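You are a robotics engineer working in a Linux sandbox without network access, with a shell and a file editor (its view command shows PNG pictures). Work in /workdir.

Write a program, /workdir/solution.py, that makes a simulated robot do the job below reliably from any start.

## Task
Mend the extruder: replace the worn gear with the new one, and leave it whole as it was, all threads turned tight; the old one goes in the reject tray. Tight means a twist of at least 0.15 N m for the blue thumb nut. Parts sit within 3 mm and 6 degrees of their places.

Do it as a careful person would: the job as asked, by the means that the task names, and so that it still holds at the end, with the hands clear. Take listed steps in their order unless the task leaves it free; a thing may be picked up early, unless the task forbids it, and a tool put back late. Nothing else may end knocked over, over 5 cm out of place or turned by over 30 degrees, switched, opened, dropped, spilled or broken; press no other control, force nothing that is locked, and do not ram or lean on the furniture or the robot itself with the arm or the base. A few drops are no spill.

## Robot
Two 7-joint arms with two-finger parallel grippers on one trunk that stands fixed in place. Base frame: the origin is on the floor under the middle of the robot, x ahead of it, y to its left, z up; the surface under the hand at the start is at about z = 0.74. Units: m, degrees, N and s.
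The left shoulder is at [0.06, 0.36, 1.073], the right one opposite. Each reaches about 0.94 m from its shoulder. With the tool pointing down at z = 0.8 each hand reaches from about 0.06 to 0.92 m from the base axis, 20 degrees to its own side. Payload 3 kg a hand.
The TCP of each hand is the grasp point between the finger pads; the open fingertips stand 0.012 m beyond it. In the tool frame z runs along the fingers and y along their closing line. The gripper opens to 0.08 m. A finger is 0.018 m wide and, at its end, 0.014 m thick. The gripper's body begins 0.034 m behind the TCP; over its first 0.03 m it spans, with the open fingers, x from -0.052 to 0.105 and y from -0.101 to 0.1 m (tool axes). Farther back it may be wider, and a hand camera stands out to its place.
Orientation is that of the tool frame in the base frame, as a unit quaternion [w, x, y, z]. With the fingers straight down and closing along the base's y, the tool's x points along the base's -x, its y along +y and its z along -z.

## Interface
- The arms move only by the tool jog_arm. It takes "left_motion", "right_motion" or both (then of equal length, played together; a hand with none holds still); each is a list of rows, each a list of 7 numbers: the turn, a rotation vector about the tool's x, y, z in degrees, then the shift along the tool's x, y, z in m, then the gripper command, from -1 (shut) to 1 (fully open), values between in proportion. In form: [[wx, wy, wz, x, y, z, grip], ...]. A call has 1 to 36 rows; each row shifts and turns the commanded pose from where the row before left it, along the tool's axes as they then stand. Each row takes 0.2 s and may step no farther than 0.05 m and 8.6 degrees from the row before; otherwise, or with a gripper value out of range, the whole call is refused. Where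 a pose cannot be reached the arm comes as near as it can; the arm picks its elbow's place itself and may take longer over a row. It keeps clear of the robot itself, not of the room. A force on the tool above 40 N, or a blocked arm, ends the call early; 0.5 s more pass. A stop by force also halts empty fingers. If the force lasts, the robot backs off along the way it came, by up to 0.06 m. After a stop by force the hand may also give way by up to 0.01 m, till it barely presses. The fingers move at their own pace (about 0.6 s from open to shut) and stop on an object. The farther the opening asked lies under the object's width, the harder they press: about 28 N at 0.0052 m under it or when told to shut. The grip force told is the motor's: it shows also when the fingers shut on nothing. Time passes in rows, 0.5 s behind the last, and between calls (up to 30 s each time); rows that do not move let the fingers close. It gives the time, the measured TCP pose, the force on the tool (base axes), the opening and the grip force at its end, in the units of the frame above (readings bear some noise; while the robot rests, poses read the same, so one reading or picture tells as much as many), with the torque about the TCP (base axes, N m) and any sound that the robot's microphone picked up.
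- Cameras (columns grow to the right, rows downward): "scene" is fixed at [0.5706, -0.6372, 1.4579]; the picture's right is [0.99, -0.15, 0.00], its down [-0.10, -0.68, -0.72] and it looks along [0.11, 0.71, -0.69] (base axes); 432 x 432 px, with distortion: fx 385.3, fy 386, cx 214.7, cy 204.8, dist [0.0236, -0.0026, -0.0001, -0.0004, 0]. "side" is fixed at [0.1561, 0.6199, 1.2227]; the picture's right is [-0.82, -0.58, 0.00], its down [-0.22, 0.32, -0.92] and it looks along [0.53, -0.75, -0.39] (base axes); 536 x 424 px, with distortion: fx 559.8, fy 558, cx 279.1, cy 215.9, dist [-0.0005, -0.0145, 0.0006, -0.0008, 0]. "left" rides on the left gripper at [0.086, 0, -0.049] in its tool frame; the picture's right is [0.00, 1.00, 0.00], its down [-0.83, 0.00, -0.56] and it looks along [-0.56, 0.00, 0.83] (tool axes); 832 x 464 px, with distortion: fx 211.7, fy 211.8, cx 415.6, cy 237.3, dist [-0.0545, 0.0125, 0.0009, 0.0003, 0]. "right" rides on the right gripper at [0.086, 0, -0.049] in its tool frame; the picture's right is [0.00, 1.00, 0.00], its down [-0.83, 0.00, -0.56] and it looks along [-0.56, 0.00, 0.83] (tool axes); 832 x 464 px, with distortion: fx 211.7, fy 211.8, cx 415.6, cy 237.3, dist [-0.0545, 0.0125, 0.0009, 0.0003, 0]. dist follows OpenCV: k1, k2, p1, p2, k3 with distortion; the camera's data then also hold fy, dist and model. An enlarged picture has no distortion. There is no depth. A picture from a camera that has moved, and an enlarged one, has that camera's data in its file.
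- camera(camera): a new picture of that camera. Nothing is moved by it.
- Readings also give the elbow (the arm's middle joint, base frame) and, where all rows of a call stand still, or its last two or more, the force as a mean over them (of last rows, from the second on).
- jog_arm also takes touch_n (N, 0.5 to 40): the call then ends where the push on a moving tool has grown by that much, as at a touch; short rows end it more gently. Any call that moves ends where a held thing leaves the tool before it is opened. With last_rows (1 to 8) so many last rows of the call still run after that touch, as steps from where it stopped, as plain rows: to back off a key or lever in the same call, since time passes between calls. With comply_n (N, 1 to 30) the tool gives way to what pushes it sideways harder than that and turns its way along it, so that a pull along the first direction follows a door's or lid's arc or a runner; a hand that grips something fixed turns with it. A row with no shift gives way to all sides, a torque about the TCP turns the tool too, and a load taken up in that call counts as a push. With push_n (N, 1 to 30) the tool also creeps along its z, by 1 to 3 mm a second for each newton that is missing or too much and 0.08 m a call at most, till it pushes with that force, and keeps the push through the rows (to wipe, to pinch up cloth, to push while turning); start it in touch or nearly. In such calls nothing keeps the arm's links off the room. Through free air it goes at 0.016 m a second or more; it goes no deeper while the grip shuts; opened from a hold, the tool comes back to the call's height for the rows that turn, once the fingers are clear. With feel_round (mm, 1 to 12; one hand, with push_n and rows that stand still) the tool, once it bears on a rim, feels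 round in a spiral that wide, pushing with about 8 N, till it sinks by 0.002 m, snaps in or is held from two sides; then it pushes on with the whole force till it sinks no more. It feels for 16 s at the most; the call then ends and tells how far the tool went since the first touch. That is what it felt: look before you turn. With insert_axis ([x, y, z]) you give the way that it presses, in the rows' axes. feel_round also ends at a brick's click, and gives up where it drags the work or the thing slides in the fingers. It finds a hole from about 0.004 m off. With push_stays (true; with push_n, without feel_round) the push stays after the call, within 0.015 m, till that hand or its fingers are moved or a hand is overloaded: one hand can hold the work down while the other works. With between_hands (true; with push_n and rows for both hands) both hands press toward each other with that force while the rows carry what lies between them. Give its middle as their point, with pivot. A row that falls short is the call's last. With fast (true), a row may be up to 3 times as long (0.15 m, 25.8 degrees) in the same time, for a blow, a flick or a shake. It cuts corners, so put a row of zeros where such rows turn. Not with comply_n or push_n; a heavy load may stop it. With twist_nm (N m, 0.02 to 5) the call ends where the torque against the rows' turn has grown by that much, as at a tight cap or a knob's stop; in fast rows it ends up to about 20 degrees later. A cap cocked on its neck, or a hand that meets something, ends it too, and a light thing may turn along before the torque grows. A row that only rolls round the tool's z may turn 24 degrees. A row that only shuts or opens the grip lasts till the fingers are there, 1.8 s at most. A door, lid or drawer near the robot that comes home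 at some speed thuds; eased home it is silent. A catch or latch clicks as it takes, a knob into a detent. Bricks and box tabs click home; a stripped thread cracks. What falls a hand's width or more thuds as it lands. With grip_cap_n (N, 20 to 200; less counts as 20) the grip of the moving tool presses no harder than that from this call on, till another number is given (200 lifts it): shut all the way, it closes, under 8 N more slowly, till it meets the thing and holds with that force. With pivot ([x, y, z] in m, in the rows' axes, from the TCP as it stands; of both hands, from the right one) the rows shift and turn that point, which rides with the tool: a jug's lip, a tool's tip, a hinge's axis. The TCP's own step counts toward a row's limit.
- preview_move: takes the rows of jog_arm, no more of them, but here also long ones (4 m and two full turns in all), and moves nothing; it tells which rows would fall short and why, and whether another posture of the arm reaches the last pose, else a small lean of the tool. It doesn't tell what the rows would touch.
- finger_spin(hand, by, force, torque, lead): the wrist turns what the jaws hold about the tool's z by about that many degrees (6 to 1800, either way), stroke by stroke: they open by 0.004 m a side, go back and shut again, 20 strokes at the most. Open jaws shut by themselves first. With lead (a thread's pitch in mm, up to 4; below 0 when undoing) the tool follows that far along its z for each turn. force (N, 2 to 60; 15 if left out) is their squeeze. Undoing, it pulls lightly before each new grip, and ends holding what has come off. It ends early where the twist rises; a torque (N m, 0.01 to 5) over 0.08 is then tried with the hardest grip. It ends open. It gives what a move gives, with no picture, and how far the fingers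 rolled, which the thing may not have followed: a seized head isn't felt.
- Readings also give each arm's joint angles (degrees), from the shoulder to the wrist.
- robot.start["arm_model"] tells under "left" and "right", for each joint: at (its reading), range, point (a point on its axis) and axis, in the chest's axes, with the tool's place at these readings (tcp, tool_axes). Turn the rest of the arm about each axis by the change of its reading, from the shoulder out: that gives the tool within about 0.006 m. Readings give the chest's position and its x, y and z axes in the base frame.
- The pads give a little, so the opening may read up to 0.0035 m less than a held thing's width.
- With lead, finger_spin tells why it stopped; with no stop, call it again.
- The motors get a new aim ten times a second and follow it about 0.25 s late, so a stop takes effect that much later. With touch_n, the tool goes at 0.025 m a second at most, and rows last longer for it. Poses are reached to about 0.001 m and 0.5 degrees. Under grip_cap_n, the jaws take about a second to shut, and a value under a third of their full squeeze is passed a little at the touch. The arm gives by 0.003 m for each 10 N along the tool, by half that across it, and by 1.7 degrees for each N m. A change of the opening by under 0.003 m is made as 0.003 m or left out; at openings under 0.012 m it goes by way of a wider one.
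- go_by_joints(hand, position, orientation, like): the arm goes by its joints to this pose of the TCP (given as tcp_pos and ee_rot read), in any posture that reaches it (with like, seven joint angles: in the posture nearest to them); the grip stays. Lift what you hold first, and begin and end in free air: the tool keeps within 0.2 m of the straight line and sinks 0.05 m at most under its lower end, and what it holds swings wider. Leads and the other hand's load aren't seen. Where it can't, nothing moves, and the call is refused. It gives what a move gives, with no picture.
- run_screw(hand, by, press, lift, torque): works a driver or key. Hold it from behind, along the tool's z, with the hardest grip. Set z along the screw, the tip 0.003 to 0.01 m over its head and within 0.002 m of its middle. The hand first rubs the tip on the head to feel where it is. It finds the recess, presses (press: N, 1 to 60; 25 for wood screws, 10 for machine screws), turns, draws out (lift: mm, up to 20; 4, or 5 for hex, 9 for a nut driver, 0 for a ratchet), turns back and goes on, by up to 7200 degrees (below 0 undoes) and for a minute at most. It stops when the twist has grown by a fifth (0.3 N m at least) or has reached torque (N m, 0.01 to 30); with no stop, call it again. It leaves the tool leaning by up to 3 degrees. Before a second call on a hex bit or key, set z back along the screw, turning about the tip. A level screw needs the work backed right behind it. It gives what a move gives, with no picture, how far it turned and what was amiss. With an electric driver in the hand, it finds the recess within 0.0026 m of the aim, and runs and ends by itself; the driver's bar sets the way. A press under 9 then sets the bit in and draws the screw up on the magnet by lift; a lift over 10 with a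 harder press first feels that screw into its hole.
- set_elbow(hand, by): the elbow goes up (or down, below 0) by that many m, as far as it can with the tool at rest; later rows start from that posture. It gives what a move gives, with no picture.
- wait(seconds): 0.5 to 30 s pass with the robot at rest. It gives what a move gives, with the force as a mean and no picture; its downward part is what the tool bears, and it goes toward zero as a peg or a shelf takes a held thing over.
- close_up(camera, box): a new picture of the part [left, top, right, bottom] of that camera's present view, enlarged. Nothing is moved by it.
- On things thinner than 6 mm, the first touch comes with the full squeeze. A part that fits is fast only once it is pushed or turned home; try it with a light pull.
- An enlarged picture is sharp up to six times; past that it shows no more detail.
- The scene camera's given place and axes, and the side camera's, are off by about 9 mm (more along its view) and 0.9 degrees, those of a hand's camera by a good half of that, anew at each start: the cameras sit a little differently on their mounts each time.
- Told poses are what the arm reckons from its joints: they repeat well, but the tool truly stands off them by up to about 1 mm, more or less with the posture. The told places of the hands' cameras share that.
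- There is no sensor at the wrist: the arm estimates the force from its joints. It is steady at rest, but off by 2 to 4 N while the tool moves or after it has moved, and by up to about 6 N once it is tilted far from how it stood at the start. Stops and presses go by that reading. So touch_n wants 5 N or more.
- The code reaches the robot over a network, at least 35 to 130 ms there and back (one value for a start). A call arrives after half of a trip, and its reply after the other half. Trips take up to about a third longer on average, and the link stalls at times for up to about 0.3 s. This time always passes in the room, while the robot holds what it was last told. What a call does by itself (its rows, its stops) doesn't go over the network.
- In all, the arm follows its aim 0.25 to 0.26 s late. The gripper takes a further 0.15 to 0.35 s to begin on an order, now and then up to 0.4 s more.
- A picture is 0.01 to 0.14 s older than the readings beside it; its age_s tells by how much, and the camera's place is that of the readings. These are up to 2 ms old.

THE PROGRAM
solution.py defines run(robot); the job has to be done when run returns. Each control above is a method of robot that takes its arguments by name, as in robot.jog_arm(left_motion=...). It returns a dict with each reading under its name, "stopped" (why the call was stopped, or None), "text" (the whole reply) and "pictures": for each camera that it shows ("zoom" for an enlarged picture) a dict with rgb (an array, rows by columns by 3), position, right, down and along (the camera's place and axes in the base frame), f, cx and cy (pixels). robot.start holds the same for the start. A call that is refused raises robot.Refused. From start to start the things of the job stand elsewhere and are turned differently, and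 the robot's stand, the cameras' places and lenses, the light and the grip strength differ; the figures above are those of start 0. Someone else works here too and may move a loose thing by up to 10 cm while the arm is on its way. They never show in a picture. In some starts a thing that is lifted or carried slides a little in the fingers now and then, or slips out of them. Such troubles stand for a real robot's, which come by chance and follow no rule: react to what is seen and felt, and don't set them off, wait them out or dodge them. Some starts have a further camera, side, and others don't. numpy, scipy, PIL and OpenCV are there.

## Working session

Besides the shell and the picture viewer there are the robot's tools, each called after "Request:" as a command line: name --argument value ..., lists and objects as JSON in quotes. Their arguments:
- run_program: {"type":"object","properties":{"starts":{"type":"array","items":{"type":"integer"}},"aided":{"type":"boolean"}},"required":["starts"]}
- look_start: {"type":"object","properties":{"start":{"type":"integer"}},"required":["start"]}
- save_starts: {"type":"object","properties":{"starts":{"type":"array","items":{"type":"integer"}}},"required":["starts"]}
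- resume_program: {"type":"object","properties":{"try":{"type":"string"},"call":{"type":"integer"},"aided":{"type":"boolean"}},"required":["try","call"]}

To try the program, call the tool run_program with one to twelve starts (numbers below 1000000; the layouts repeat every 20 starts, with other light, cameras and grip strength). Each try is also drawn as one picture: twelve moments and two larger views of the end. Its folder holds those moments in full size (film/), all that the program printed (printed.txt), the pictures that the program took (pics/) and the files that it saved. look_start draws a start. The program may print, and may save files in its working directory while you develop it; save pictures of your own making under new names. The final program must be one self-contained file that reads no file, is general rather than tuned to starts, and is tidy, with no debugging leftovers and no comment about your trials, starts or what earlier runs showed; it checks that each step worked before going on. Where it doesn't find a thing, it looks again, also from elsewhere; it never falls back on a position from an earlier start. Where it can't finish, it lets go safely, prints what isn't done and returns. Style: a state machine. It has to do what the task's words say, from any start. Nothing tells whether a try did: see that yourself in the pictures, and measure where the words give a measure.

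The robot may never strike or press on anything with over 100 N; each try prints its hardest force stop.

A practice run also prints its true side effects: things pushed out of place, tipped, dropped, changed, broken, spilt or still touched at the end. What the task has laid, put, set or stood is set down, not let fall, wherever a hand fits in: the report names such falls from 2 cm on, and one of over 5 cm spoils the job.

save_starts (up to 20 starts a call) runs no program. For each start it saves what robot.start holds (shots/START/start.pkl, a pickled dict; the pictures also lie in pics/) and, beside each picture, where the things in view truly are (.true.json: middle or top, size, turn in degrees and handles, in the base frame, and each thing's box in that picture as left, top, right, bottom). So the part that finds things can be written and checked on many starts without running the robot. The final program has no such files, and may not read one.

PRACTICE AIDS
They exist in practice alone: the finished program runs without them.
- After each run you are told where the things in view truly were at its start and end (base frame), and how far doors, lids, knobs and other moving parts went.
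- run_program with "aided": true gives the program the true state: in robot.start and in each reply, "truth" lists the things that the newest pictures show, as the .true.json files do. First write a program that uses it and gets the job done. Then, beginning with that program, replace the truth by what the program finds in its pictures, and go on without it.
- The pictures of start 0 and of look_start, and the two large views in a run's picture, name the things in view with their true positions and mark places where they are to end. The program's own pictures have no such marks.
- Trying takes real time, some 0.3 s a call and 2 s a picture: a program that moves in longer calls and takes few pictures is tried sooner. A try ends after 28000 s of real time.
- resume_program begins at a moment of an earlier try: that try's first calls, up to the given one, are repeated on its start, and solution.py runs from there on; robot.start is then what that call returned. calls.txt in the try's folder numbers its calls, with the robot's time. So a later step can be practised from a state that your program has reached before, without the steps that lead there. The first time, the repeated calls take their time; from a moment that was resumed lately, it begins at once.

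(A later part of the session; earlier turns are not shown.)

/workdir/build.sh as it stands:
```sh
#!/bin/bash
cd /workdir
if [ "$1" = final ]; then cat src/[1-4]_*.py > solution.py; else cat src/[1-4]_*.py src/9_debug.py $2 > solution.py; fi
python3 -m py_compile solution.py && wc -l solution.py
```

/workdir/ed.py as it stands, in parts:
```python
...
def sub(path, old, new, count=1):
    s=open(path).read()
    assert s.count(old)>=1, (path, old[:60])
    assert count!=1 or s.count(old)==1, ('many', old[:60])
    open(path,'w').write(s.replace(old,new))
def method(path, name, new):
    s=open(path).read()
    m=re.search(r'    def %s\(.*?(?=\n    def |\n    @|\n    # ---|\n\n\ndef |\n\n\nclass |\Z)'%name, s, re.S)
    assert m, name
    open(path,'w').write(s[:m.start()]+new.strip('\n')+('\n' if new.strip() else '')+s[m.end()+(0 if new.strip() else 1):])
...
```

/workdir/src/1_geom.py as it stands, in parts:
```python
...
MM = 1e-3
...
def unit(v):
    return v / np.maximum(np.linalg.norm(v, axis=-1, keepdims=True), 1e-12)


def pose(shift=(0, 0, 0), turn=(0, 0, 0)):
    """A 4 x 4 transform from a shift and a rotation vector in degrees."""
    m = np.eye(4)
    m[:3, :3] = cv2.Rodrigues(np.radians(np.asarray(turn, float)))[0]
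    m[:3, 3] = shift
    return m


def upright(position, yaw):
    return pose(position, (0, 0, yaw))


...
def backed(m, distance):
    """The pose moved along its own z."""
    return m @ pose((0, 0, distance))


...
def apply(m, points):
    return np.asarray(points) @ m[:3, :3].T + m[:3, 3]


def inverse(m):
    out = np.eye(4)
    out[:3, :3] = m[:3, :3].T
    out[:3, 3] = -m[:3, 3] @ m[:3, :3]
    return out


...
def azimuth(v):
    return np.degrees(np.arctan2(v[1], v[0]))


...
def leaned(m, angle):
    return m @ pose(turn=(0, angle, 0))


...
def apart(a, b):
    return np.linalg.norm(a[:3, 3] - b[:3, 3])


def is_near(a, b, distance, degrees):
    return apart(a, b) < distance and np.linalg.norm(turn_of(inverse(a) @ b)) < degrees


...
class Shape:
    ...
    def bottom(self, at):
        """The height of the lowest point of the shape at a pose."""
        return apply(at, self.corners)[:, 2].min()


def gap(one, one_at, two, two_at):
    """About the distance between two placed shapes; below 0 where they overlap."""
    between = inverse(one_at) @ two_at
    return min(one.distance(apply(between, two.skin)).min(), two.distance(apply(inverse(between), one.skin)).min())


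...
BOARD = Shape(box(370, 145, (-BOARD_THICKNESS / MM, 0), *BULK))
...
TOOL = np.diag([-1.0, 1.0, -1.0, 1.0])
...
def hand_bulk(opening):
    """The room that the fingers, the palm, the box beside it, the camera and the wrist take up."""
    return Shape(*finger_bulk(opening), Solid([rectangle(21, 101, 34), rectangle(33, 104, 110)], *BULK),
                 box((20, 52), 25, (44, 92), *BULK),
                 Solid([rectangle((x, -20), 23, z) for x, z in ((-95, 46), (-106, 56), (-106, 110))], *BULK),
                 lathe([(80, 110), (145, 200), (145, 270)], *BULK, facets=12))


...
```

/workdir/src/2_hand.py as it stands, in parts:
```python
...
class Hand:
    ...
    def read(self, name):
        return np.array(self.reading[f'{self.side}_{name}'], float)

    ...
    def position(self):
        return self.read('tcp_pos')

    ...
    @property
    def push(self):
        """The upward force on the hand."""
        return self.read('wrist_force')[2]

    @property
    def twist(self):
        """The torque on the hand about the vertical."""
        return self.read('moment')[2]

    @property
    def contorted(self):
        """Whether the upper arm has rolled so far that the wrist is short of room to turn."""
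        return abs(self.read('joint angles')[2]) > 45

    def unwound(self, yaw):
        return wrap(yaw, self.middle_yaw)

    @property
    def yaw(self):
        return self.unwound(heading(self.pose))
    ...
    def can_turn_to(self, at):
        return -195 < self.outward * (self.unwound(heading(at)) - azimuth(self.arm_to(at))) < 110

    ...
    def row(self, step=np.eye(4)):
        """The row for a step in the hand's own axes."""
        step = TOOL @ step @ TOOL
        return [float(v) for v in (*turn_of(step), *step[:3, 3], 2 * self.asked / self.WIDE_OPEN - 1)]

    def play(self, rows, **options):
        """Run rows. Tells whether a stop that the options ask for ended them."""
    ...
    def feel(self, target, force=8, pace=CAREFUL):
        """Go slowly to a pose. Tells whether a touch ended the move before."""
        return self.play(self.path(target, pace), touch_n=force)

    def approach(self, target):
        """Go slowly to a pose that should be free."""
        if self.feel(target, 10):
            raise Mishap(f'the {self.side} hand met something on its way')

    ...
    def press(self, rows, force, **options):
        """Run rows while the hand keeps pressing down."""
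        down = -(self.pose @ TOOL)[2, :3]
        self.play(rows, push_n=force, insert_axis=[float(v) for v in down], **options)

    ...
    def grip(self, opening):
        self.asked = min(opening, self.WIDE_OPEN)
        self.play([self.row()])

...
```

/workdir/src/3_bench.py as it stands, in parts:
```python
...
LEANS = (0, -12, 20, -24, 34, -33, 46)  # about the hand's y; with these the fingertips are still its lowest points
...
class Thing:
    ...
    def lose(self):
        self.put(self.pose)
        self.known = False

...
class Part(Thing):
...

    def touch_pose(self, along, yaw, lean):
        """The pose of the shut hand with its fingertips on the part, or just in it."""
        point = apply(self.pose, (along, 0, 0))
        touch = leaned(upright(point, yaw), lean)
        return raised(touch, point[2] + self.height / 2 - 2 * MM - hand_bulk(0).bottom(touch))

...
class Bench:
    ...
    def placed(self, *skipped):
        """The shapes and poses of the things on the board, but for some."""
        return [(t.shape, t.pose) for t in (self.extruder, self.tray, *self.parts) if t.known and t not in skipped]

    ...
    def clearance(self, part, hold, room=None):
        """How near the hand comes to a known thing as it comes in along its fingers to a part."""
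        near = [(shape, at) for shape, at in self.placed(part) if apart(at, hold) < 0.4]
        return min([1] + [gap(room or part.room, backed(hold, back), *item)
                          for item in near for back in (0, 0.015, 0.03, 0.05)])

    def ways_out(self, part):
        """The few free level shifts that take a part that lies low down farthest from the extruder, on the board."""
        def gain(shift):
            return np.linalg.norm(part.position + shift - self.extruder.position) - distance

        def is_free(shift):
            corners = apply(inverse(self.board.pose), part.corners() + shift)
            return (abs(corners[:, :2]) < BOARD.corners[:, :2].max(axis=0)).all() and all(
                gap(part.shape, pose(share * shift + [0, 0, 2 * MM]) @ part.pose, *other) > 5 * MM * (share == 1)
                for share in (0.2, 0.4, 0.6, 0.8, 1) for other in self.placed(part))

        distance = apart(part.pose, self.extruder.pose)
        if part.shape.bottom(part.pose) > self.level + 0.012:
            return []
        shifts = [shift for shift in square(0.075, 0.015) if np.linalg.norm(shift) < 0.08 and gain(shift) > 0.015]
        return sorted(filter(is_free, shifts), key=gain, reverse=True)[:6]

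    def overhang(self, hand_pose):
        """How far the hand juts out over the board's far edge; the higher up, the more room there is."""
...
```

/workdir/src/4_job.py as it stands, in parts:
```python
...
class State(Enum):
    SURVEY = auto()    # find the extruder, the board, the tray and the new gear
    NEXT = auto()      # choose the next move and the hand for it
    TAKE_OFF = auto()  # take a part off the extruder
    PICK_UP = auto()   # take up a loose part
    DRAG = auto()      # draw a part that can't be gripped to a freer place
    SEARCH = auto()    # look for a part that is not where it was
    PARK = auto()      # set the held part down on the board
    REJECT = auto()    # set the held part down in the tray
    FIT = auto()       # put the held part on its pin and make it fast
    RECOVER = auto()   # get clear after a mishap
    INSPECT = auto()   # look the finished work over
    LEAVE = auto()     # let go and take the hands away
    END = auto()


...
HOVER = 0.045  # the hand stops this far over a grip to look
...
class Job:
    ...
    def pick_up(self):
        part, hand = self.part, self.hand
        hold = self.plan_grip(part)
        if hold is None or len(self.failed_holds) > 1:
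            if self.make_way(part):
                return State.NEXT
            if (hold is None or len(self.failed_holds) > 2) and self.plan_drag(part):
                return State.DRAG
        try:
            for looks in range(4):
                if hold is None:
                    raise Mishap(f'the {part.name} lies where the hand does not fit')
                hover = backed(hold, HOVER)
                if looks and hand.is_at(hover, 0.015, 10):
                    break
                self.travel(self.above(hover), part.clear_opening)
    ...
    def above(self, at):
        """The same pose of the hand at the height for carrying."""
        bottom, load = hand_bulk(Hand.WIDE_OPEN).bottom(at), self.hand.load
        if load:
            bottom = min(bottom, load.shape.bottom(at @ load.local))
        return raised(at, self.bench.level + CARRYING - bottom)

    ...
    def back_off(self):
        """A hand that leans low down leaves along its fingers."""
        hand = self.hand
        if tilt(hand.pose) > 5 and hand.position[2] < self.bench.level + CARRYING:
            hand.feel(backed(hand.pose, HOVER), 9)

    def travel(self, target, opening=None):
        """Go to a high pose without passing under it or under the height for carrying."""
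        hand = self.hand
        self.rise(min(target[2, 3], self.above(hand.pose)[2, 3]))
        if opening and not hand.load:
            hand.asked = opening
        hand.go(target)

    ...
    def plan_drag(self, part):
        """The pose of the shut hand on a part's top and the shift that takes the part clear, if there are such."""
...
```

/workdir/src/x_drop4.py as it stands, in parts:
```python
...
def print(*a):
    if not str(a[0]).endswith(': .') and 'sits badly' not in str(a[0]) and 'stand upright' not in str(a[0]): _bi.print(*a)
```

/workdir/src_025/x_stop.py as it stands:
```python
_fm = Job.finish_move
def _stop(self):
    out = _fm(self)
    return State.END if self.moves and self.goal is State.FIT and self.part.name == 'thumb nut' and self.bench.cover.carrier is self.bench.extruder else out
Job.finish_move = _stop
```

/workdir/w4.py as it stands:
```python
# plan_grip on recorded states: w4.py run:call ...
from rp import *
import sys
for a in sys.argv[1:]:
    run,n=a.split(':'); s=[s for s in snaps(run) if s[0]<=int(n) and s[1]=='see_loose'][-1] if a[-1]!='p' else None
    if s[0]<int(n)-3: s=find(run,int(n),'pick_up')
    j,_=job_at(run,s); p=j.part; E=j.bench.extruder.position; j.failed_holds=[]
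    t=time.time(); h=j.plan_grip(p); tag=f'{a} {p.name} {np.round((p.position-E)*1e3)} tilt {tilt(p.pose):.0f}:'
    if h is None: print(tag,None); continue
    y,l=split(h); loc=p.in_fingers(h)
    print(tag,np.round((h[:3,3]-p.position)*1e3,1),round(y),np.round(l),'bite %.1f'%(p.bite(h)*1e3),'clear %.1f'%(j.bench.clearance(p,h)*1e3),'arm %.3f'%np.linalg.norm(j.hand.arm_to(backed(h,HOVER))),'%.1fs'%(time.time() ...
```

```bash
cd /workdir && ls runs | tail -20 && cat src/x_stop.py src/x_drop4.py mkresume.py lg.sh ev.sh tl2.py && ls runs/027*
```

```text
025_start14
025_start15
025_start2
025_start4
025_start6
025_start7
025_start8
026_start0
026_start1
026_start11
026_start14
026_start2
026_start3
026_start4
026_start5
026_start6
026_start7
026_start8
026_start9
027_start3
_fm = Job.finish_move
def _stop(self):
    cover = self.part is self.bench.cover
    out = _fm(self)
    return State.END if cover else out
Job.finish_move = _stop


# ======== staged plain drops over and beside the extruder, followed by the program's own recovery
_rng = None
_count = {}
def _staged(inner, goal):
    def state(self):
        global _rng
        hand, part, bench = self.hand, self.hand.load, self.bench
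        if _rng is None: _rng = np.random.default_rng(int(self.robot.start['left_tcp_pos'][0] * 1e4) + _SEED)
        key = (id(part), self.goal)
        if self.goal is not goal or _count.get(key, 0) >= _TIMES.get(part.name, 1) or tilt(part.local) > 10: return inner(self)
        _count[key] = _count.get(key, 0) + 1
        if _rng.random() > _P.get(part.name, 0.6): return inner(self)
        side = np.sign(-hand.home_yaw); E = bench.extruder.position; seat = apply(bench.extruder.pose, part.seat[:3, 3]) - E
        if part.round: x, y = _rng.normal(0, 0.012), seat[1] + side * _rng.uniform(0.004, 0.1 - side * seat[1])
        else: x, y = _rng.uniform(-0.075, 0.012), _rng.uniform(0, 0.12)
        self.travel(self.above(upright(E + [x, y, 0], hand.home_yaw + heading(part.seat))))
        hand.load = None; part.lose()
        hand.grip(part.width + 0.006)
        self.robot.wait(seconds=2)
        hand.grip(0.004)
        t = [t for t in self.robot.truth or [] if t['name'] == _TN[part.name]]
        _note('!! STAGED', part.name, round(x * 1e3), round(y * 1e3), [(np.round((np.array(a['centre']) - E) * 1e3).tolist(), a['tilt']) for a in t])
        self.attempts = 0
        raise Mishap('.')
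    return state
_SEED, _TIMES, _P = 2, {'cover': 2}, {'cover': 1, 'bearing': 0, 'worn gear': 0.5, 'new gear': 0, 'thumb nut': 0, 'feed wheel': 0}
Job.park, Job.reject, Job.fit = _staged(Job.park, State.PARK), _staged(Job.reject, State.REJECT), _staged(Job.fit, State.FIT)
import builtins as _bi
def print(*a):
    if not str(a[0]).endswith(': .') and 'sits badly' not in str(a[0]) and 'stand upright' not in str(a[0]): _bi.print(*a)
# mkresume.py RUN CALL [extra.py] : dev build that continues from a recorded state
import sys,pickle,base64,zlib,subprocess
from rp import *
run,n=sys.argv[1],int(sys.argv[2])
s=[s for s in snaps(run) if s[0]==n][0]
st=dict(calls(run)[0][2]); st['pictures']={k:{kk:(np.zeros((464,832,3),np.uint8) if kk=='rgb' else vv) for kk,vv in v.items()} for k,v in st['pictures'].items() if k in('left','right')}
blob=base64.b64encode(zlib.compress(pickle.dumps((st,s[3]),protocol=2))).decode()
open('src/x_resume.py','w').write(f'''

import base64 as _b64, zlib as _zlib
_START, _STATE = _pickle.loads(_zlib.decompress(_b64.b64decode("{blob}")))
_init = _Recorder.__init__
def _init2(s, robot):
    _init(s, robot); s.start = _START; _LOG[0] = ('start', {{}}, s._strip(_START))
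_Recorder.__init__ = _init2
def _resume(self):
    _restore(self, _STATE); self.attempts = 0
    return State.NEXT
Job.survey = _resume
'''+(open(sys.argv[3]).read() if len(sys.argv)>3 else ''))
print(s[1]); subprocess.run(['./build.sh','x','src/x_resume.py'])
#!/bin/bash
# lg.sh run from to : log lines between call numbers
awk -v a=$2 -v b=$3 '/^#/{n=substr($1,2)+0} n>=a&&n<=b' /workdir/runs/*$1/log.txt | sed -e 's/_run_code\///' -e 's/  */ /g' -e 's/(the readings.*//' -e 's/the force on the tool changed by as much as was asked.*/TOUCH/' -e 's/the torque.*/TWIST/' | cut -c1-${4:-175}
#!/bin/bash
# ev.sh run from [n]: events (state results) after a call number
awk -v a=$2 '/^#/{n=substr($1,2)+0} n>=a && (/^!!/ || /^  > (size_up True|see_loose|check_grip|see_on_pin True)/){print n,$0}' /workdir/runs/*$1/log.txt | sed -e 's/  */ /g' -e 's/ known.*truth/ truth/' | cut -c1-165 | head -${3:-10}
# tl2.py run from to name : per call: hand pose relative to the extruder with both leans, opening, truth of a part
from rp import *
import sys
run,a,b,name=sys.argv[1],int(sys.argv[2]),int(sys.argv[3]),sys.argv[4]
L=calls(run); T={int(l.split()[0][1:]):l.split() for l in open(rdir(run)+'/log.txt') if l[0]=='#'}
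E=np.array(([t for c in L[:40] for t in c[2].get('truth',[]) if 'body' in t['name']])[0]['centre'])*[1,1,0]+[0,0,0.748]
for n in range(a,min(b+1,len(L))):
    r=L[n][2]; w=T[n][2] if T[n][1].endswith('s') and T[n][1][0].isdigit() else T[n][1]
    h='right' if 'right_motion' in L[n][1] else 'left'
    if h+'_tcp_pos' not in r: continue
    m=np.eye(4); m[:3,:3]=Rotation.from_quat(np.roll(r[h+'_ee_rot'],-1)).as_matrix(); m=m@TOOL; y,l=split(m)
    s=f"{n} {w[-18:]:18} {np.round((np.array(r[h+'_tcp_pos'])-E)*1e3,1)} y{y:.0f} c{l[0]:.0f} l{l[1]:.0f} op{r[h+'_opening']*1e3:.1f} F{np.round(r[h+'_wrist_force'])} {'STOP' if r['stopped'] else ''}"
    print(s,[(np.round((np.array(t['centre'])-E)*1e3).tolist(),t['yaw'],t['tilt']) for t in r.get('truth',[]) if name in t['name']])
calls.pkl
calls.txt
film
film.png
log.txt
pics
printed.txt
snaps.pkl
solution.py
```

```bash
cd /workdir && cat src/9_debug.py && cat ed.py rp.py w6.py
```

```text
# ======== development recorder (not part of the final program)
import pickle as _pickle, sys as _sys, traceback as _tb
_LOG = []
_TXT = open('log.txt', 'w')


def _note(*a):
    _TXT.write(' '.join(str(x) for x in a) + '\n'); _TXT.flush()


class _Recorder:
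    def __init__(s, robot):
        s._r, s.start, s.Refused, s.n, s.truth, s.t = robot, robot.start, robot.Refused, 0, robot.start.get('truth'), 0
        _LOG.append(('start', {}, s._strip(robot.start)))

    def _strip(s, r):
        d = dict(r)
        d['pictures'] = {k: {kk: (cv2.imencode('.png', vv)[1] if kk == 'rgb' else vv) for kk, vv in v.items()} for k, v in r.get('pictures', {}).items()}
        return d

    def __getattr__(s, name):
        def call(**k):
            s.n += 1
            r = getattr(s._r, name)(**k)
            s.truth = r.get('truth', s.truth); s.t = r.get('time_s', s.t)
            _LOG.append((name, k, s._strip(r)))
            who = [f.name for f in _tb.extract_stack()[:-1] if f.name not in ('run', 'play', 'call', '<module>', 'wrapped')][-3:]
            h = 'left' if 'left_motion' in k or k.get('camera', k.get('hand')) == 'left' else 'right'
            if h + '_tcp_pos' in r:
                q = np.array(r[h + '_ee_rot']); m = np.eye(4); m[:3, :3] = Rotation.from_quat(np.roll(q, -1)).as_matrix()
                heard = [l for l in r['text'].split('\n') if l.startswith('heard') or 'fell short' in l or 'hardest' in l and r['stopped'] and 'limit' in r['stopped']]
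                _note(f'#{s.n} {s.t:.0f}s', '/'.join(who), h[0], np.round(np.array(r[h + '_tcp_pos']) * 1e3, 1).tolist(), 'y%.1f' % heading(m @ TOOL), 'j7', r[h + '_joint angles'][6],
                      'F', r[h + '_wrist_force'], 'Mz', r[h + '_moment'][2], 'op', r[h + '_opening'], r[h + '_finger_force'], (r['stopped'] or '').split(':', 1)[-1][:60], *heard)
            else:
                _note(f'#{s.n}', '/'.join(who), name, k.get('box'))
            return r
        return call


_TN = {'worn gear': 'worn gear', 'new gear': 'new gear', 'bearing': 'ball bearing', 'cover': 'extruder cover', 'thumb nut': 'blue thumb nut',
       'feed wheel': 'feed wheel', 'extruder': 'extruder body', 'tray': 'reject tray'}


def _err(job, thing):
    c = [t for t in job.robot.truth or [] if t['name'] == _TN[thing.name]]
    if not c or not thing.known:
        return f'{thing.name} at {np.round(thing.pose[:3, 3] * 1e3, 1)} known {thing.known} truth {[(t["centre"], t["tilt"]) for t in c]}'
    t = min(c, key=lambda t: np.linalg.norm(np.array(t['centre']) - thing.pose[:3, 3]))
    e = (thing.pose[:3, 3] - np.array(t['centre'])) * 1e3
    if thing.name in ('extruder', 'tray'):
        e[2] = (thing.pose[2, 3] - 0.748) * 1e3
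    return f'{thing.name} err {np.round(e, 1)} yaw {heading(thing.pose):.1f}/{t["yaw"]} tilt {tilt(thing.pose):.1f}/{t["tilt"]} at {t["centre"]}'


_SNAPS = []


def _things(j):
    b = j.bench
    return [b.extruder, b.tray, b.board] + b.parts


def _snap(j):
    T = _things(j); H = [j.left, j.right]; A = T + H
    ix = lambda o: None if o is None else [i for i, a in enumerate(A) if a is o][0]
    plain = lambda o: {k: v for k, v in vars(o).items() if k not in ('shape', 'carrier', 'robot', 'load', 'reading', 'cells', 'bare', 'cluttered') and isinstance(v, (np.ndarray, int, float, bool, str, tuple, np.floating, np.bool_))}
    import copy
    return copy.deepcopy(dict(things=[(ix(t.carrier), plain(t)) for t in T],
                hands=[(ix(h.load), {k: v for k, v in h.reading.items() if k not in ('pictures', 'truth', 'arm_model')}, plain(h)) for h in H],
                hand=ix(j.hand), moves=[(ix(p), g.name) for p, g in j.moves], job=plain(j), bench=plain(j.bench),
                bare=np.packbits(j.bench.bare), cluttered=np.packbits(j.bench.cluttered)))


def _restore(j, s):
    T = _things(j); H = [j.left, j.right]; A = T + H
    ob = lambda i: None if i is None else A[i]
    for t, (c, d) in zip(T, s['things']):
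        t.carrier = ob(c); t.local = d['local'].copy(); t.known = d['known']
        for k, v in d.items():
            if k not in ('width', 'height', 'hold', 'pin_top', 'seat', 'period', 'round', 'clear_opening', 'entry', 'local'): setattr(t, k, v)
    for h, (l, r, d) in zip(H, s['hands']):
        h.load, h.reading = ob(l), r
        for k, v in d.items():
            if k not in ('yaws', 'home_yaw', 'middle_yaw', 'turns'): setattr(h, k, v.copy() if isinstance(v, np.ndarray) else v)
    j.hand = ob(s['hand']); j.moves = [(ob(p), State[g]) for p, g in s['moves']]
    vars(j).update(s['job']); vars(j.bench).update(s['bench'])
    n = j.bench.bare.size
    j.bench.bare = np.unpackbits(s['bare'])[:n].reshape(j.bench.bare.shape).astype(bool)
    j.bench.cluttered = np.unpackbits(s['cluttered'])[:n].reshape(j.bench.bare.shape).astype(bool)


def _wrap(name, show):
    inner = getattr(Job, name)
    def wrapped(self, *a, **k):
        T = _things(self)
        _SNAPS.append((self.robot.n, name, [[i for i, t in enumerate(T) if t is x][0] for x in a if isinstance(x, Thing)], _snap(self)))
        if show is None:
            _note('==', name, self.moves[0][0].name if self.moves else '', 'attempts', self.attempts)
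        try:
            out = inner(self, *a, **k)
        except (Mishap, GiveUp) as e:
            _note('!!', name, type(e).__name__, e)
            raise
        if show:
            _note('  >', name, out, show(self, *a))
        return out
    setattr(Job, name, wrapped)


for _s in State:
    if _s not in (State.END, State.NEXT):
        _wrap(_s.name.lower(), None)
_wrap('find_extruder', lambda j, *a: _err(j, j.bench.extruder))
_wrap('calibrate', lambda j, *a: _err(j, j.bench.extruder) + f' mount {np.round(j.hand.mount[:3, 3] * 1e3, 1)}')
_wrap('find_tray', lambda j, *a: _err(j, j.bench.tray))
_wrap('see_on_pin', lambda j, p: _err(j, p) + f' seat {np.round((p.local[:3, 3] - p.seat[:3, 3]) * 1e3, 1)}')
_wrap('see_loose', lambda j, p: _err(j, p))
_wrap('size_up', lambda j, p, *a: _err(j, p))
_wrap('check_grip', lambda j, p: _err(j, p) + f' local {np.round(p.local[:3, 3] * 1e3 + [0, 0, p.hold * 1e3], 1)} {np.round(turn_of(p.local), 1)}')
_adjust = adjust


def adjust(*a):
    x, s = _adjust(*a)
    _note('     sup', np.round(s, 2).tolist())
    return x, s


def run(robot):
    rec = _Recorder(robot)
    try:
        Job(rec).run()
    except Exception:
        _note(_tb.format_exc()); print(_tb.format_exc()[-700:])
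    finally:
        _note('END', [(t['name'], t.get('centre'), t.get('yaw'), t.get('tilt')) for t in rec.truth or []])
        _pickle.dump(_LOG, open('calls.pkl', 'wb')); _pickle.dump(_SNAPS, open('snaps.pkl', 'wb'))
import re
def sub(path, old, new, count=1):
    s=open(path).read()
    assert s.count(old)>=1, (path, old[:60])
    assert count!=1 or s.count(old)==1, ('many', old[:60])
    open(path,'w').write(s.replace(old,new))
def method(path, name, new):
    s=open(path).read()
    m=re.search(r'    def %s\(.*?(?=\n    def |\n    @|\n    # ---|\n\n\ndef |\n\n\nclass |\Z)'%name, s, re.S)
    assert m, name
    open(path,'w').write(s[:m.start()]+new.strip('\n')+('\n' if new.strip() else '')+s[m.end()+(0 if new.strip() else 1):])
G,H,B,J,D=['/workdir/src/%s.py'%n for n in ('1_geom','2_hand','3_bench','4_job','9_debug')]
# offline replay helpers: load(run) ; job_at(run, n, name)
import os,sys,pickle,glob,time
os.makedirs('/tmp/rp',exist_ok=True); os.chdir('/tmp/rp')
exec(''.join(open(f).read() for f in sorted(glob.glob('/workdir/src/[1-49]_*.py'))))
os.chdir('/workdir')
from PIL import Image, ImageDraw
np.set_printoptions(precision=2,suppress=True,linewidth=200)
_C={}
def rdir(run): return glob.glob(f'/workdir/runs/*{run}')[-1] if not os.path.isdir(f'/workdir/runs/{run}') else f'/workdir/runs/{run}'
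def calls(run):
    if run not in _C: _C.clear(); _C[run]=pickle.load(open(rdir(run)+'/calls.pkl','rb'))
    return _C[run]
def snaps(run): return pickle.load(open(rdir(run)+'/snaps.pkl','rb'))
def dec(r):
    r=dict(r); r['pictures']={k:{kk:(cv2.imdecode(vv,1) if kk=='rgb' else vv) for kk,vv in v.items()} for k,v in r['pictures'].items()}; return r
class Diverged(BaseException): pass
class Fake:
    Refused=ValueError
    def __init__(s,run,n=0):
        s.L=calls(run); s.n=n; s.start=dec(s.L[0][2]); s.truth=None
        for c in s.L[:n+1]: s.truth=c[2].get('truth',s.truth)
    def __getattr__(s,name):
        def call(**k):
            s.n+=1
            if s.n>=len(s.L) or s.L[s.n][0]!=name: raise Diverged(f'{s.n} {name}')
            r=dec(s.L[s.n][2]); s.truth=r.get('truth',s.truth); return r
        return call
def job_at(run,snap):
    j=Job(Fake(run,snap[0])); _restore(j,snap[3]); return j,[_things(j)[i] for i in snap[2]]
def find(run,n,name=None):
    c=[s for s in snaps(run) if s[0]<=n and (name is None or s[1]==name)]; return c[-1]
def overlay(view,items,zoom=1,flip=True):
    img=(255*(view.rgb/255)**0.8).astype(np.uint8)
    if zoom!=1: img=cv2.resize(img,None,fx=zoom,fy=zoom,interpolation=cv2.INTER_CUBIC)
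    for it in items:
        _,shape,seen,bl=view.arrange(*it)
        m=Match(view,shape,seen,bl,0.001)
        px=view.pixels(apply(seen,m.points))
        ok=(abs(m.misses(seen))<0.5*MM+0.7*m.scale)&(m.clarity>0.5)
        for p,o in zip(px,ok):
            cv2.circle(img,tuple(np.round(((p+0.5)*zoom-0.5)*16).astype(int)),24,(0,255,0) if o else (255,0,255),-1,cv2.LINE_AA,4)
    return img[::-1,::-1] if flip else img
def sheet(ims,out='/workdir/my/a.png',cols=2,tags=None,width=None):
    if width: ims=[cv2.resize(np.ascontiguousarray(i),None,fx=width/i.shape[1],fy=width/i.shape[1],interpolation=cv2.INTER_AREA) for i in ims]
    w=max(i.shape[1] for i in ims);h=max(i.shape[0] for i in ims)
    W=Image.new('RGB',(w*cols,h*((len(ims)+cols-1)//cols)))
    for k,i in enumerate(ims):
        W.paste(Image.fromarray(np.ascontiguousarray(i)),(k%cols*w,k//cols*h))
        if tags: ImageDraw.Draw(W).text((k%cols*w+3,k//cols*h+3),str(tags[k]),fill=(255,255,0))
    W.save(out)
def pic(run,n):
    return list(dec(calls(run)[n][2])['pictures'].values())[0]['rgb'][::-1,::-1]
# plan_drag on recorded states
from rp import *
import sys
for a in sys.argv[1:]:
    run,n=a.split(':'); s=find(run,int(n),'pick_up')
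    j,_=job_at(run,s); p=j.part; E=j.bench.extruder.position; j.failed_holds=[]
    t=time.time(); r=j.plan_drag(p); tag=f'{run}:{s[0]} {p.name} {np.round((p.position-E)*1e3)} tilt {tilt(p.pose):.0f}:'
    if r is None: print(tag,None,len(j.bench.ways_out(p)),'%.1fs'%(time.time()-t)); continue
    h,sh=r; y,l=split(h); print(tag,np.round((h[:3,3]-p.position)*1e3,1),round(y),np.round(l),'shift',sh*1e3,'%.1fs'%(time.time()-t))
```

```bash
cd /workdir && grep -n "drag" runs/027_start3/log.txt | head; cat runs/027_start3/printed.txt; python3 tl2.py 027_start3 1 60 cover | cut -c1-170 | head -50
```

```text
2:== drag cover attempts 0
3:#1 333s drag/travel/go l [454.3, -1.0, 887.2] y-0.6 j7 39.8 F [-0.5, 2.4, 0.9] Mz -0.01 op 0.08 0.0 
4:#2 335s _run_code/drag/grip l [454.4, -0.9, 887.2] y-0.7 j7 39.8 F [-0.5, 2.4, 0.8] Mz 0.02 op 0.0 28.5 
5:#3 339s drag/approach/feel l [454.5, -1.0, 812.1] y-0.1 j7 38.5 F [1.1, -0.1, -0.5] Mz 0.11 op 0.0 28.5 
6:#4 344s _run_code/drag/feel l [454.6, -1.3, 768.1] y-0.5 j7 38.0 F [0.6, 1.8, 0.5] Mz 0.08 op 0.0 29.1  the force on the tool changed by as much as was asked; the 
7:#5 348s _run_code/drag/press l [429.6, -49.9, 768.3] y-0.6 j7 43.8 F [0.0, 1.8, 1.8] Mz -0.01 op 0.0066 0.1  the force on the tool passed its limit at 40 N (the reading stops so far: 1, the hardest at 40 N
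DRAG: the cover is drawn to where the hand has room
1 drag/travel/go     [-80.7  -1.  139.2] y-1 c0 l0 op80.0 F[-0.  2.  1.]  [([-81.0, -1.0, 4.0], -87.0, 0)]
2 run_code/drag/grip [-80.6  -0.9 139.2] y-1 c0 l0 op0.0 F[-0.  2.  1.]  [([-81.0, -1.0, 4.0], -87.0, 0)]
3 drag/approach/feel [-80.5  -1.   64.1] y-0 c-0 l-0 op0.0 F[ 1. -0. -0.]  [([-81.0, -1.0, 4.0], -87.0, 0)]
4 run_code/drag/feel [-80.4  -1.3  20.1] y-0 c0 l-0 op0.0 F[1. 2. 0.] STOP [([-81.0, -1.0, 4.0], -87.0, 0)]
5 un_code/drag/press [-105.4  -49.9   20.3] y-1 c0 l-0 op6.6 F[0. 2. 2.] STOP [([-90.0, -24.0, 4.0], -86.0, 0)]
6 travel/rise/go     [-105.1  -50.2  138.9] y-1 c0 l-0 op0.0 F[-1. -0. -0.]  [([-90.0, -24.0, 4.0], -86.0, 0)]
7 ver_over/travel/go [-110.7  -80.2  210.9] y-90 c0 l-0 op80.0 F[-0.  1.  1.]  [([-90.0, -24.0, 4.0], -86.0, 0)]
9 ver_over/travel/go [-90.6 -82.7 155.9] y-90 c0 l0 op80.0 F[1. 2. 2.]  [([-90.0, -24.0, 4.0], -86.0, 0)]
11 ver_over/travel/go [-91.6  46.1 155.2] y-90 c-0 l-0 op80.0 F[ 1.  1. -0.]  [([-90.0, -24.0, 4.0], -86.0, 0)]
13 pick_up/travel/go  [-85.6 -86.8 140.7] y-86 c0 l20 op49.9 F[-1.  2.  3.]  [([-90.0, -24.0, 4.0], -86.0, 0)]
14 k_up/approach/feel [-85.  -88.3  59.4] y-86 c0 l20 op49.9 F[1. 1. 1.]  [([-90.0, -24.0, 4.0], -86.0, 0)]
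16 e_on/approach/feel [-86.9 -79.   35.2] y-87 c0 l20 op49.9 F[0. 1. 3.]  [([-90.0, -24.0, 4.0], -86.0, 0)]
17 close_on/reach/go  [-87.3 -78.1  35.6] y-86 c-0 l20 op49.9 F[0. 0. 3.]  [([-90.0, -24.0, 4.0], -86.0, 0)]
18 close_on/reach/go  [-85.9 -78.7  35.4] y-86 c0 l20 op49.9 F[0. 1. 3.]  [([-90.0, -24.0, 4.0], -86.0, 0)]
19 close_on/reach/go  [-86.8 -79.1  36.6] y-86 c0 l20 op49.9 F[0. 1. 3.]  [([-90.0, -24.0, 4.0], -86.0, 0)]
20 e_on/approach/feel [-87.4 -72.1  16.6] y-86 c-0 l20 op49.9 F[-2.  0.  4.]  [([-90.0, -24.0, 4.0], -86.0, 0)]
21 e_on/close_on/grip [-87.4 -72.2  16.7] y-86 c-0 l20 op35.5 F[-2.  0.  4.]  [([-90.0, -24.0, 4.0], -87.0, 0)]
22 k_up/back_off/feel [-86.4 -87.   58.6] y-86 c-0 l20 op35.5 F[-2.  2.  1.]  [([-90.0, -39.0, 46.0], -87.0, 0)]
23 pick_up/lift/feel  [-86.  -87.2 142.9] y-86 c-0 l20 op35.5 F[-2.  2.  1.]  [([-89.0, -39.0, 130.0], -87.0, 0)]
25 has_room/travel/go [-91.1 248.  144.3] y-90 c0 l20 op35.5 F[-1.  0.  1.]  [([-91.0, 297.0, 132.0], -90.0, 1)]
27 has_room/travel/go [ -4.7 248.1 143.1] y-89 c-0 l20 op35.5 F[-1.  1.  1.]  [([-5.0, 297.0, 131.0], -90.0, 0)]
28 down/approach/feel [ -4.5 247.9  35.5] y-90 c0 l20 op35.5 F[-0.  1.  1.]  [([-4.0, 296.0, 23.0], -90.0, 0)]
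29 park/set_down/feel [ -6.4 246.8  16.4] y-90 c-0 l20 op35.5 F[0. 1. 3.] STOP [([-6.0, 295.0, 4.0], -90.0, 0)]
30 t_down/let_go/grip [ -6.5 246.8  16.3] y-90 c-0 l20 op50.3 F[-0.  1.  3.]  [([-6.0, 295.0, 4.0], -90.0, 0)]
31 set_down/rise/go   [ -6.4 247.2  61.6] y-90 c-0 l20 op50.3 F[-1. -1.  0.]  [([-6.0, 295.0, 4.0], -90.0, 0)]
```

```bash
cd /workdir && cp -r src src_027 && cat > /tmp/e.py <<'EOF'
from ed import *
method(B,'touch_pose','''
    def pushing_pose(self, shift, turn, lean):
        """The pose of the shut hand with its fingertips low down and just behind the part, to push it by a shift."""
        hand, at = hand_bulk(0), leaned(upright((0, 0, 0), azimuth(shift) + turn), lean)
        points = apply(at, hand.skin)
        x, y, _ = points[points[:, 2] < hand.bottom(at) + 5 * MM].mean(axis=0)
        at = pose((*(self.position[:2] - [x, y]), self.shape.bottom(self.pose) + 2 * MM - hand.bottom(at))) @ at
        while gap(hand, at, self.shape, self.pose) < 4 * MM:
            at = pose(-2 * MM * unit(shift)) @ at
        return at
''')
method(B,'ways_out','''
    def ways_out(self, part):
        """The free level shifts that take a part that lies low down away from the extruder; the best come first."""
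        def gain(shift):
            return np.linalg.norm(part.position + shift - self.extruder.position) - apart(part.pose, self.extruder.pose)

        def is_free(shift):
            corners = apply(inverse(self.board.pose), part.corners() + shift)
            return (abs(corners[:, :2]) < BOARD.corners[:, :2].max(axis=0)).all() and all(
                gap(part.shape, pose(share * shift + [0, 0, 2 * MM]) @ part.pose, *other) > -1 * MM
                for share in np.linspace(0.1, 1, 10) for other in self.placed(part))

        if part.shape.bottom(part.pose) > self.level + 0.012:
            return []
        yaws = azimuth(part.pose[:3, 0]) + np.arange(0, 360, part.period / 2)
        shifts = [length * upright((0, 0, 0), yaw)[:3, 0] for yaw in yaws for length in (0.04, 0.07, 0.1)]
        return sorted((shift for shift in shifts if gain(shift) > 0.01 and is_free(shift)), key=gain, reverse=True)
''')
method(J,'plan_drag','''
    def plan_push(self, part):
        """The pose of the shut hand beside a part and the shift that pushes the part clear, if there are such."""
        bench = self.bench
        for shift, lean, turn in product(bench.ways_out(part), LEANS, range(0, 360, 90)):
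            start = part.pushing_pose(shift, turn, lean)
            poses = [pose(share * shift) @ start for share in np.linspace(0, 1, 6)]
            if all(self.hand.can_turn_to(at) and bench.clearance(part, at, hand_bulk(0)) > 3 * MM for at in poses) \\
                    and not any(is_near(start, failed, 0.015, 10) for failed in self.failed_holds):
                return start, shift
        return None
''')
method(J,'drag','''
    def push(self):
        part, hand = self.part, self.hand
        start, shift = self.plan_push(part)
        print(f'PUSH: the {part.name} is pushed to where the hand has room')
        self.attempts += 1
        self.failed_holds.append(start)
        part.lose()
        self.travel(self.above(backed(start, HOVER)))
        hand.grip(0)
        hand.approach(backed(start, HOVER))
        hand.approach(start)
        hand.feel(pose(shift) @ start, 10)
        part.local = pose((hand.position - start[:3, 3]) * [1, 1, 0]) @ part.local
        self.failed_holds = []
        hand.feel(pose(-4 * MM * unit(shift)) @ hand.pose)
        self.back_off()
        return State.SEARCH
''')
sub(J,"    DRAG = auto()      # draw a part that can't be gripped to a freer place","    PUSH = auto()      # push a part that can't be gripped to a freer place")
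sub(J,"self.plan_drag(part):\n                return State.DRAG","self.plan_push(part):\n                return State.PUSH")
EOF
PYTHONPATH=. python3 /tmp/e.py; sed -i 's/plan_drag/plan_push/' w6.py; grep -n "press(" src/*_[hj]*.py; for r in 026_start4 026_start9 026_start2 026_start3 025_start15; do echo $r; grep -n "hand does not fit" runs/$r/log.txt | head -1;  awk '/^#/{n=substr($1,2)+0} /hand does not fit/{print n; exit}' runs/$r/log.txt; done
```

```text
src/2_hand.py:177:    def press(self, rows, force, **options):
src/4_job.py:345:        with suppress(OutOfReach):
src/4_job.py:494:        with suppress(OutOfReach):
src/4_job.py:743:                hand.press([hand.row()] * 4, 10, feel_round=4)
026_start4
488:!! pick_up Mishap the cover lies where the hand does not fit
167
026_start9
481:!! pick_up Mishap the cover lies where the hand does not fit
170
026_start2
1657:!! pick_up Mishap the cover lies where the hand does not fit
478
026_start3
488:!! pick_up Mishap the cover lies where the hand does not fit
171
025_start15
739:!! pick_up Mishap the thumb nut lies where the hand does not fit
168
```

```bash
cd /workdir && python3 w6.py 026_start4:167 026_start9:170 026_start2:478 026_start3:171 025_start15:168; python3 w4.py 026_start4:167 026_start9:170 026_start2:478 026_start3:171 025_start15:168
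```

```text
026_start4:167 cover [-67.  11.   4.] tilt 0: [-0.3 78.1 10.1] 0 [0. 0. 0.] shift [   0.56 -100.      0.  ] 0.8s
026_start9:170 cover [-74.  18.   4.] tilt 0: [  1.6 -77.9  10.1] 1 [ 0.  0. -0.] shift [-1.3  69.99  0.  ] 0.6s
026_start2:478 cover [-65.  -8.   4.] tilt 0: [ 1.3 76.5 11.7] -2 [ -0. -12.   0.] shift [ -4.12 -99.92   0.  ] 0.8s
026_start3:171 cover [-80.  -2.   4.] tilt 0: [  4.9 -77.8  10.1] 4 [0. 0. 0.] shift [-2.45 39.92  0.  ] 2.6s
025_start15:168 thumb nut [17. 40. 16.] tilt 0: None 41 66.7s
026_start4:167 cover [-67.  11.   4.] tilt 0: None
026_start9:170 cover [-74.  18.   4.] tilt 0: None
026_start2:478 cover [-65.  -8.   4.] tilt 0: None
026_start3:171 cover [-80.  -2.   4.] tilt 0: None
025_start15:168 thumb nut [17. 40. 16.] tilt 0: None
```

```bash
cd /workdir && cat > /tmp/e.py <<'EOF'
from ed import *
sub(B,'"""The free level shifts that take a part that lies low down away from the extruder; the best come first."""','"""The best few free level shifts that take a part that lies low down away from the extruder."""')
sub(B,"        return sorted((shift for shift in shifts if gain(shift) > 0.01 and is_free(shift)), key=gain, reverse=True)","        return sorted(filter(is_free, shifts), key=gain, reverse=True)[:8]")
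sub(B,"        def is_free(shift):\n            corners = apply(inverse(self.board.pose), part.corners() + shift)\n            return (abs(corners[:, :2]) < BOARD.corners[:, :2].max(axis=0)).all() and all(",
"        def is_free(shift):\n            corners = apply(inverse(self.board.pose), part.corners() + shift)[:, :2]\n            return gain(shift) > 0.01 and (abs(corners) < BOARD.corners[:, :2].max(axis=0)).all() and all(")
EOF
PYTHONPATH=. python3 /tmp/e.py; python3 mkresume.py 026_start3 171 src/x_stop.py
```

```text
2030 solution.py
pick_up
```

Request:
resume_program --try "026_start3" --call 171 --aided true

```text
start 3: the program ran to its end; ended at 425 s after 32 calls; force stops 0; side effects: none; picture: runs/028_start3/film.png
truly, at the start (base frame, m): new gear middle [0.567, 0.199, 0.756], turned -53.0 degrees; extruder cover middle [0.535, 0.0, 0.83], turned -90.0 degrees; blue thumb nut middle [0.535, 0.046, 0.841], turned -90.0 degrees; blue thumb nut middle [0.535, -0.046, 0.841], turned -90.0 degrees; feed wheel middle [0.535, 0.0, 0.848], turned -90.0 degrees; worn gear middle [0.535, 0.0, 0.81], turned -90.0 degrees; scrap top [0.529, -0.136, 0.752], turned -169.0 degrees; reject tray middle [0.529, -0.136, 0.76], turned -169.0 degrees; extruder body middle [0.535, 0.0, 0.799], turned -90.0 degrees; extruder parts board middle [0.535, 0.0, 0.748], turned -90.0 degrees; extruder leaflet middle [0.882, -0.065, 0.873], turned -102.0 degrees
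truly, at the end (base frame, m): new gear middle [0.567, 0.199, 0.756], turned -53.0 degrees; ball bearing middle [0.534, 0.001, 0.821], turned -91.0 degrees; extruder cover middle [0.524, 0.249, 0.752], turned -90.0 degrees; blue thumb nut middle [0.506, 0.163, 0.755], turned -119.0 degrees; blue thumb nut middle [0.453, 0.127, 0.755], turned -118.0 degrees; feed wheel middle [0.537, 0.129, 0.755], turned -90.0 degrees; worn gear middle [0.534, 0.001, 0.81], turned -91.0 degrees; scrap top [0.529, -0.136, 0.752], turned -169.0 degrees; extruder body middle [0.534, 0.001, 0.799], turned -91.0 degrees; extruder parts board middle [0.535, 0.0, 0.748], turned -90.0 degrees; reject tray middle [0.529, -0.136, 0.76], turned -169.0 degrees
PUSH: the cover is pushed to where the hand has room
```

```bash
cd /workdir && python3 tl2.py 028_start3 1 22 cover | cut -c1-150 | head -50
```

```text
1 push/travel/go     [-76.2 -79.4 138.8] y3 c-0 l0 op80.0 F[1. 1. 3.]  [([-81.0, -1.0, 4.0], -87.0, 0)]
2 run_code/push/grip [-76.2 -79.4 138.7] y3 c-0 l0 op0.0 F[1. 1. 3.]  [([-81.0, -1.0, 4.0], -87.0, 0)]
3 push/approach/feel [-76.  -77.8  59.1] y3 c-0 l0 op0.0 F[-1.  2.  2.]  [([-81.0, -1.0, 4.0], -87.0, 0)]
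4 push/approach/feel [-75.8 -78.   14.3] y3 c0 l-0 op0.0 F[1. 1. 2.]  [([-81.0, -1.0, 4.0], -87.0, 0)]
5 run_code/push/feel [-78.5 -39.1  13.8] y4 c0 l0 op0.0 F[0. 1. 1.]  [([-83.0, 32.0, 4.0], -86.0, 0)]
6 run_code/push/feel [-78.1 -43.1  14. ] y4 c0 l0 op0.0 F[0. 1. 0.]  [([-83.0, 32.0, 4.0], -86.0, 0)]
7 travel/rise/go     [-78.3 -42.3 139.6] y4 c0 l0 op0.0 F[-1.  1.  1.]  [([-83.0, 32.0, 4.0], -86.0, 0)]
8 ver_over/travel/go [-83.3  19.1 209.7] y-90 c0 l-0 op80.0 F[0. 0. 2.]  [([-83.0, 32.0, 4.0], -86.0, 0)]
10 ver_over/travel/go [-82.9 -29.3 154.9] y-90 c0 l0 op80.0 F[-1.  1.  1.]  [([-83.0, 32.0, 4.0], -86.0, 0)]
12 ver_over/travel/go [-84.2 101.2 155.4] y-90 c0 l0 op80.0 F[-0.  1.  2.]  [([-83.0, 32.0, 4.0], -86.0, 0)]
14 pick_up/travel/go  [-86.4  80.1 139.4] y-86 c-0 l0 op49.9 F[0. 2. 3.]  [([-83.0, 32.0, 4.0], -86.0, 0)]
15 k_up/approach/feel [-85.8  80.   58.4] y-86 c-0 l0 op49.9 F[-1.  1.  0.]  [([-83.0, 32.0, 4.0], -86.0, 0)]
17 e_on/approach/feel [-86.4  79.8  33.1] y-86 c-0 l0 op49.9 F[ 1.  1. -0.]  [([-83.0, 32.0, 4.0], -86.0, 0)]
18 close_on/reach/go  [-86.3  79.8  33.3] y-86 c-0 l0 op49.9 F[ 1.  1. -0.]  [([-83.0, 32.0, 4.0], -86.0, 0)]
19 e_on/approach/feel [-86.   80.2  14.3] y-86 c0 l-0 op49.9 F[1. 2. 2.]  [([-83.0, 32.0, 4.0], -86.0, 0)]
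20 close_on/reach/go  [-86.5  81.   13.4] y-86 c0 l0 op49.9 F[0. 2. 2.]  [([-83.0, 32.0, 4.0], -86.0, 0)]
21 close_on/reach/go  [-86.1  80.1  13.4] y-86 c-0 l0 op49.9 F[0. 1. 2.]  [([-83.0, 32.0, 4.0], -86.0, 0)]
22 e_on/close_on/grip [-86.1  80.1  13.3] y-86 c-0 l0 op35.5 F[1. 1. 2.]  [([-83.0, 32.0, 4.0], -86.0, 0)]
```

```bash
cd /workdir && cat > /tmp/e.py <<'EOF'
from ed import *
s=open(H).read()
import re
method(H,'press','''
    def feel_round(self):
        """Press down and feel round in a spiral till the load sinks."""
        down = -(self.pose @ TOOL)[2, :3]
        self.play([self.row()] * 4, push_n=10, feel_round=4, insert_axis=[float(v) for v in down])
''')
sub(J,"hand.press([hand.row()] * 4, 10, feel_round=4)","hand.feel_round()")
EOF
PYTHONPATH=. python3 /tmp/e.py; ./build.sh x src/x_drop4.py
```

```text
2044 solution.py
```

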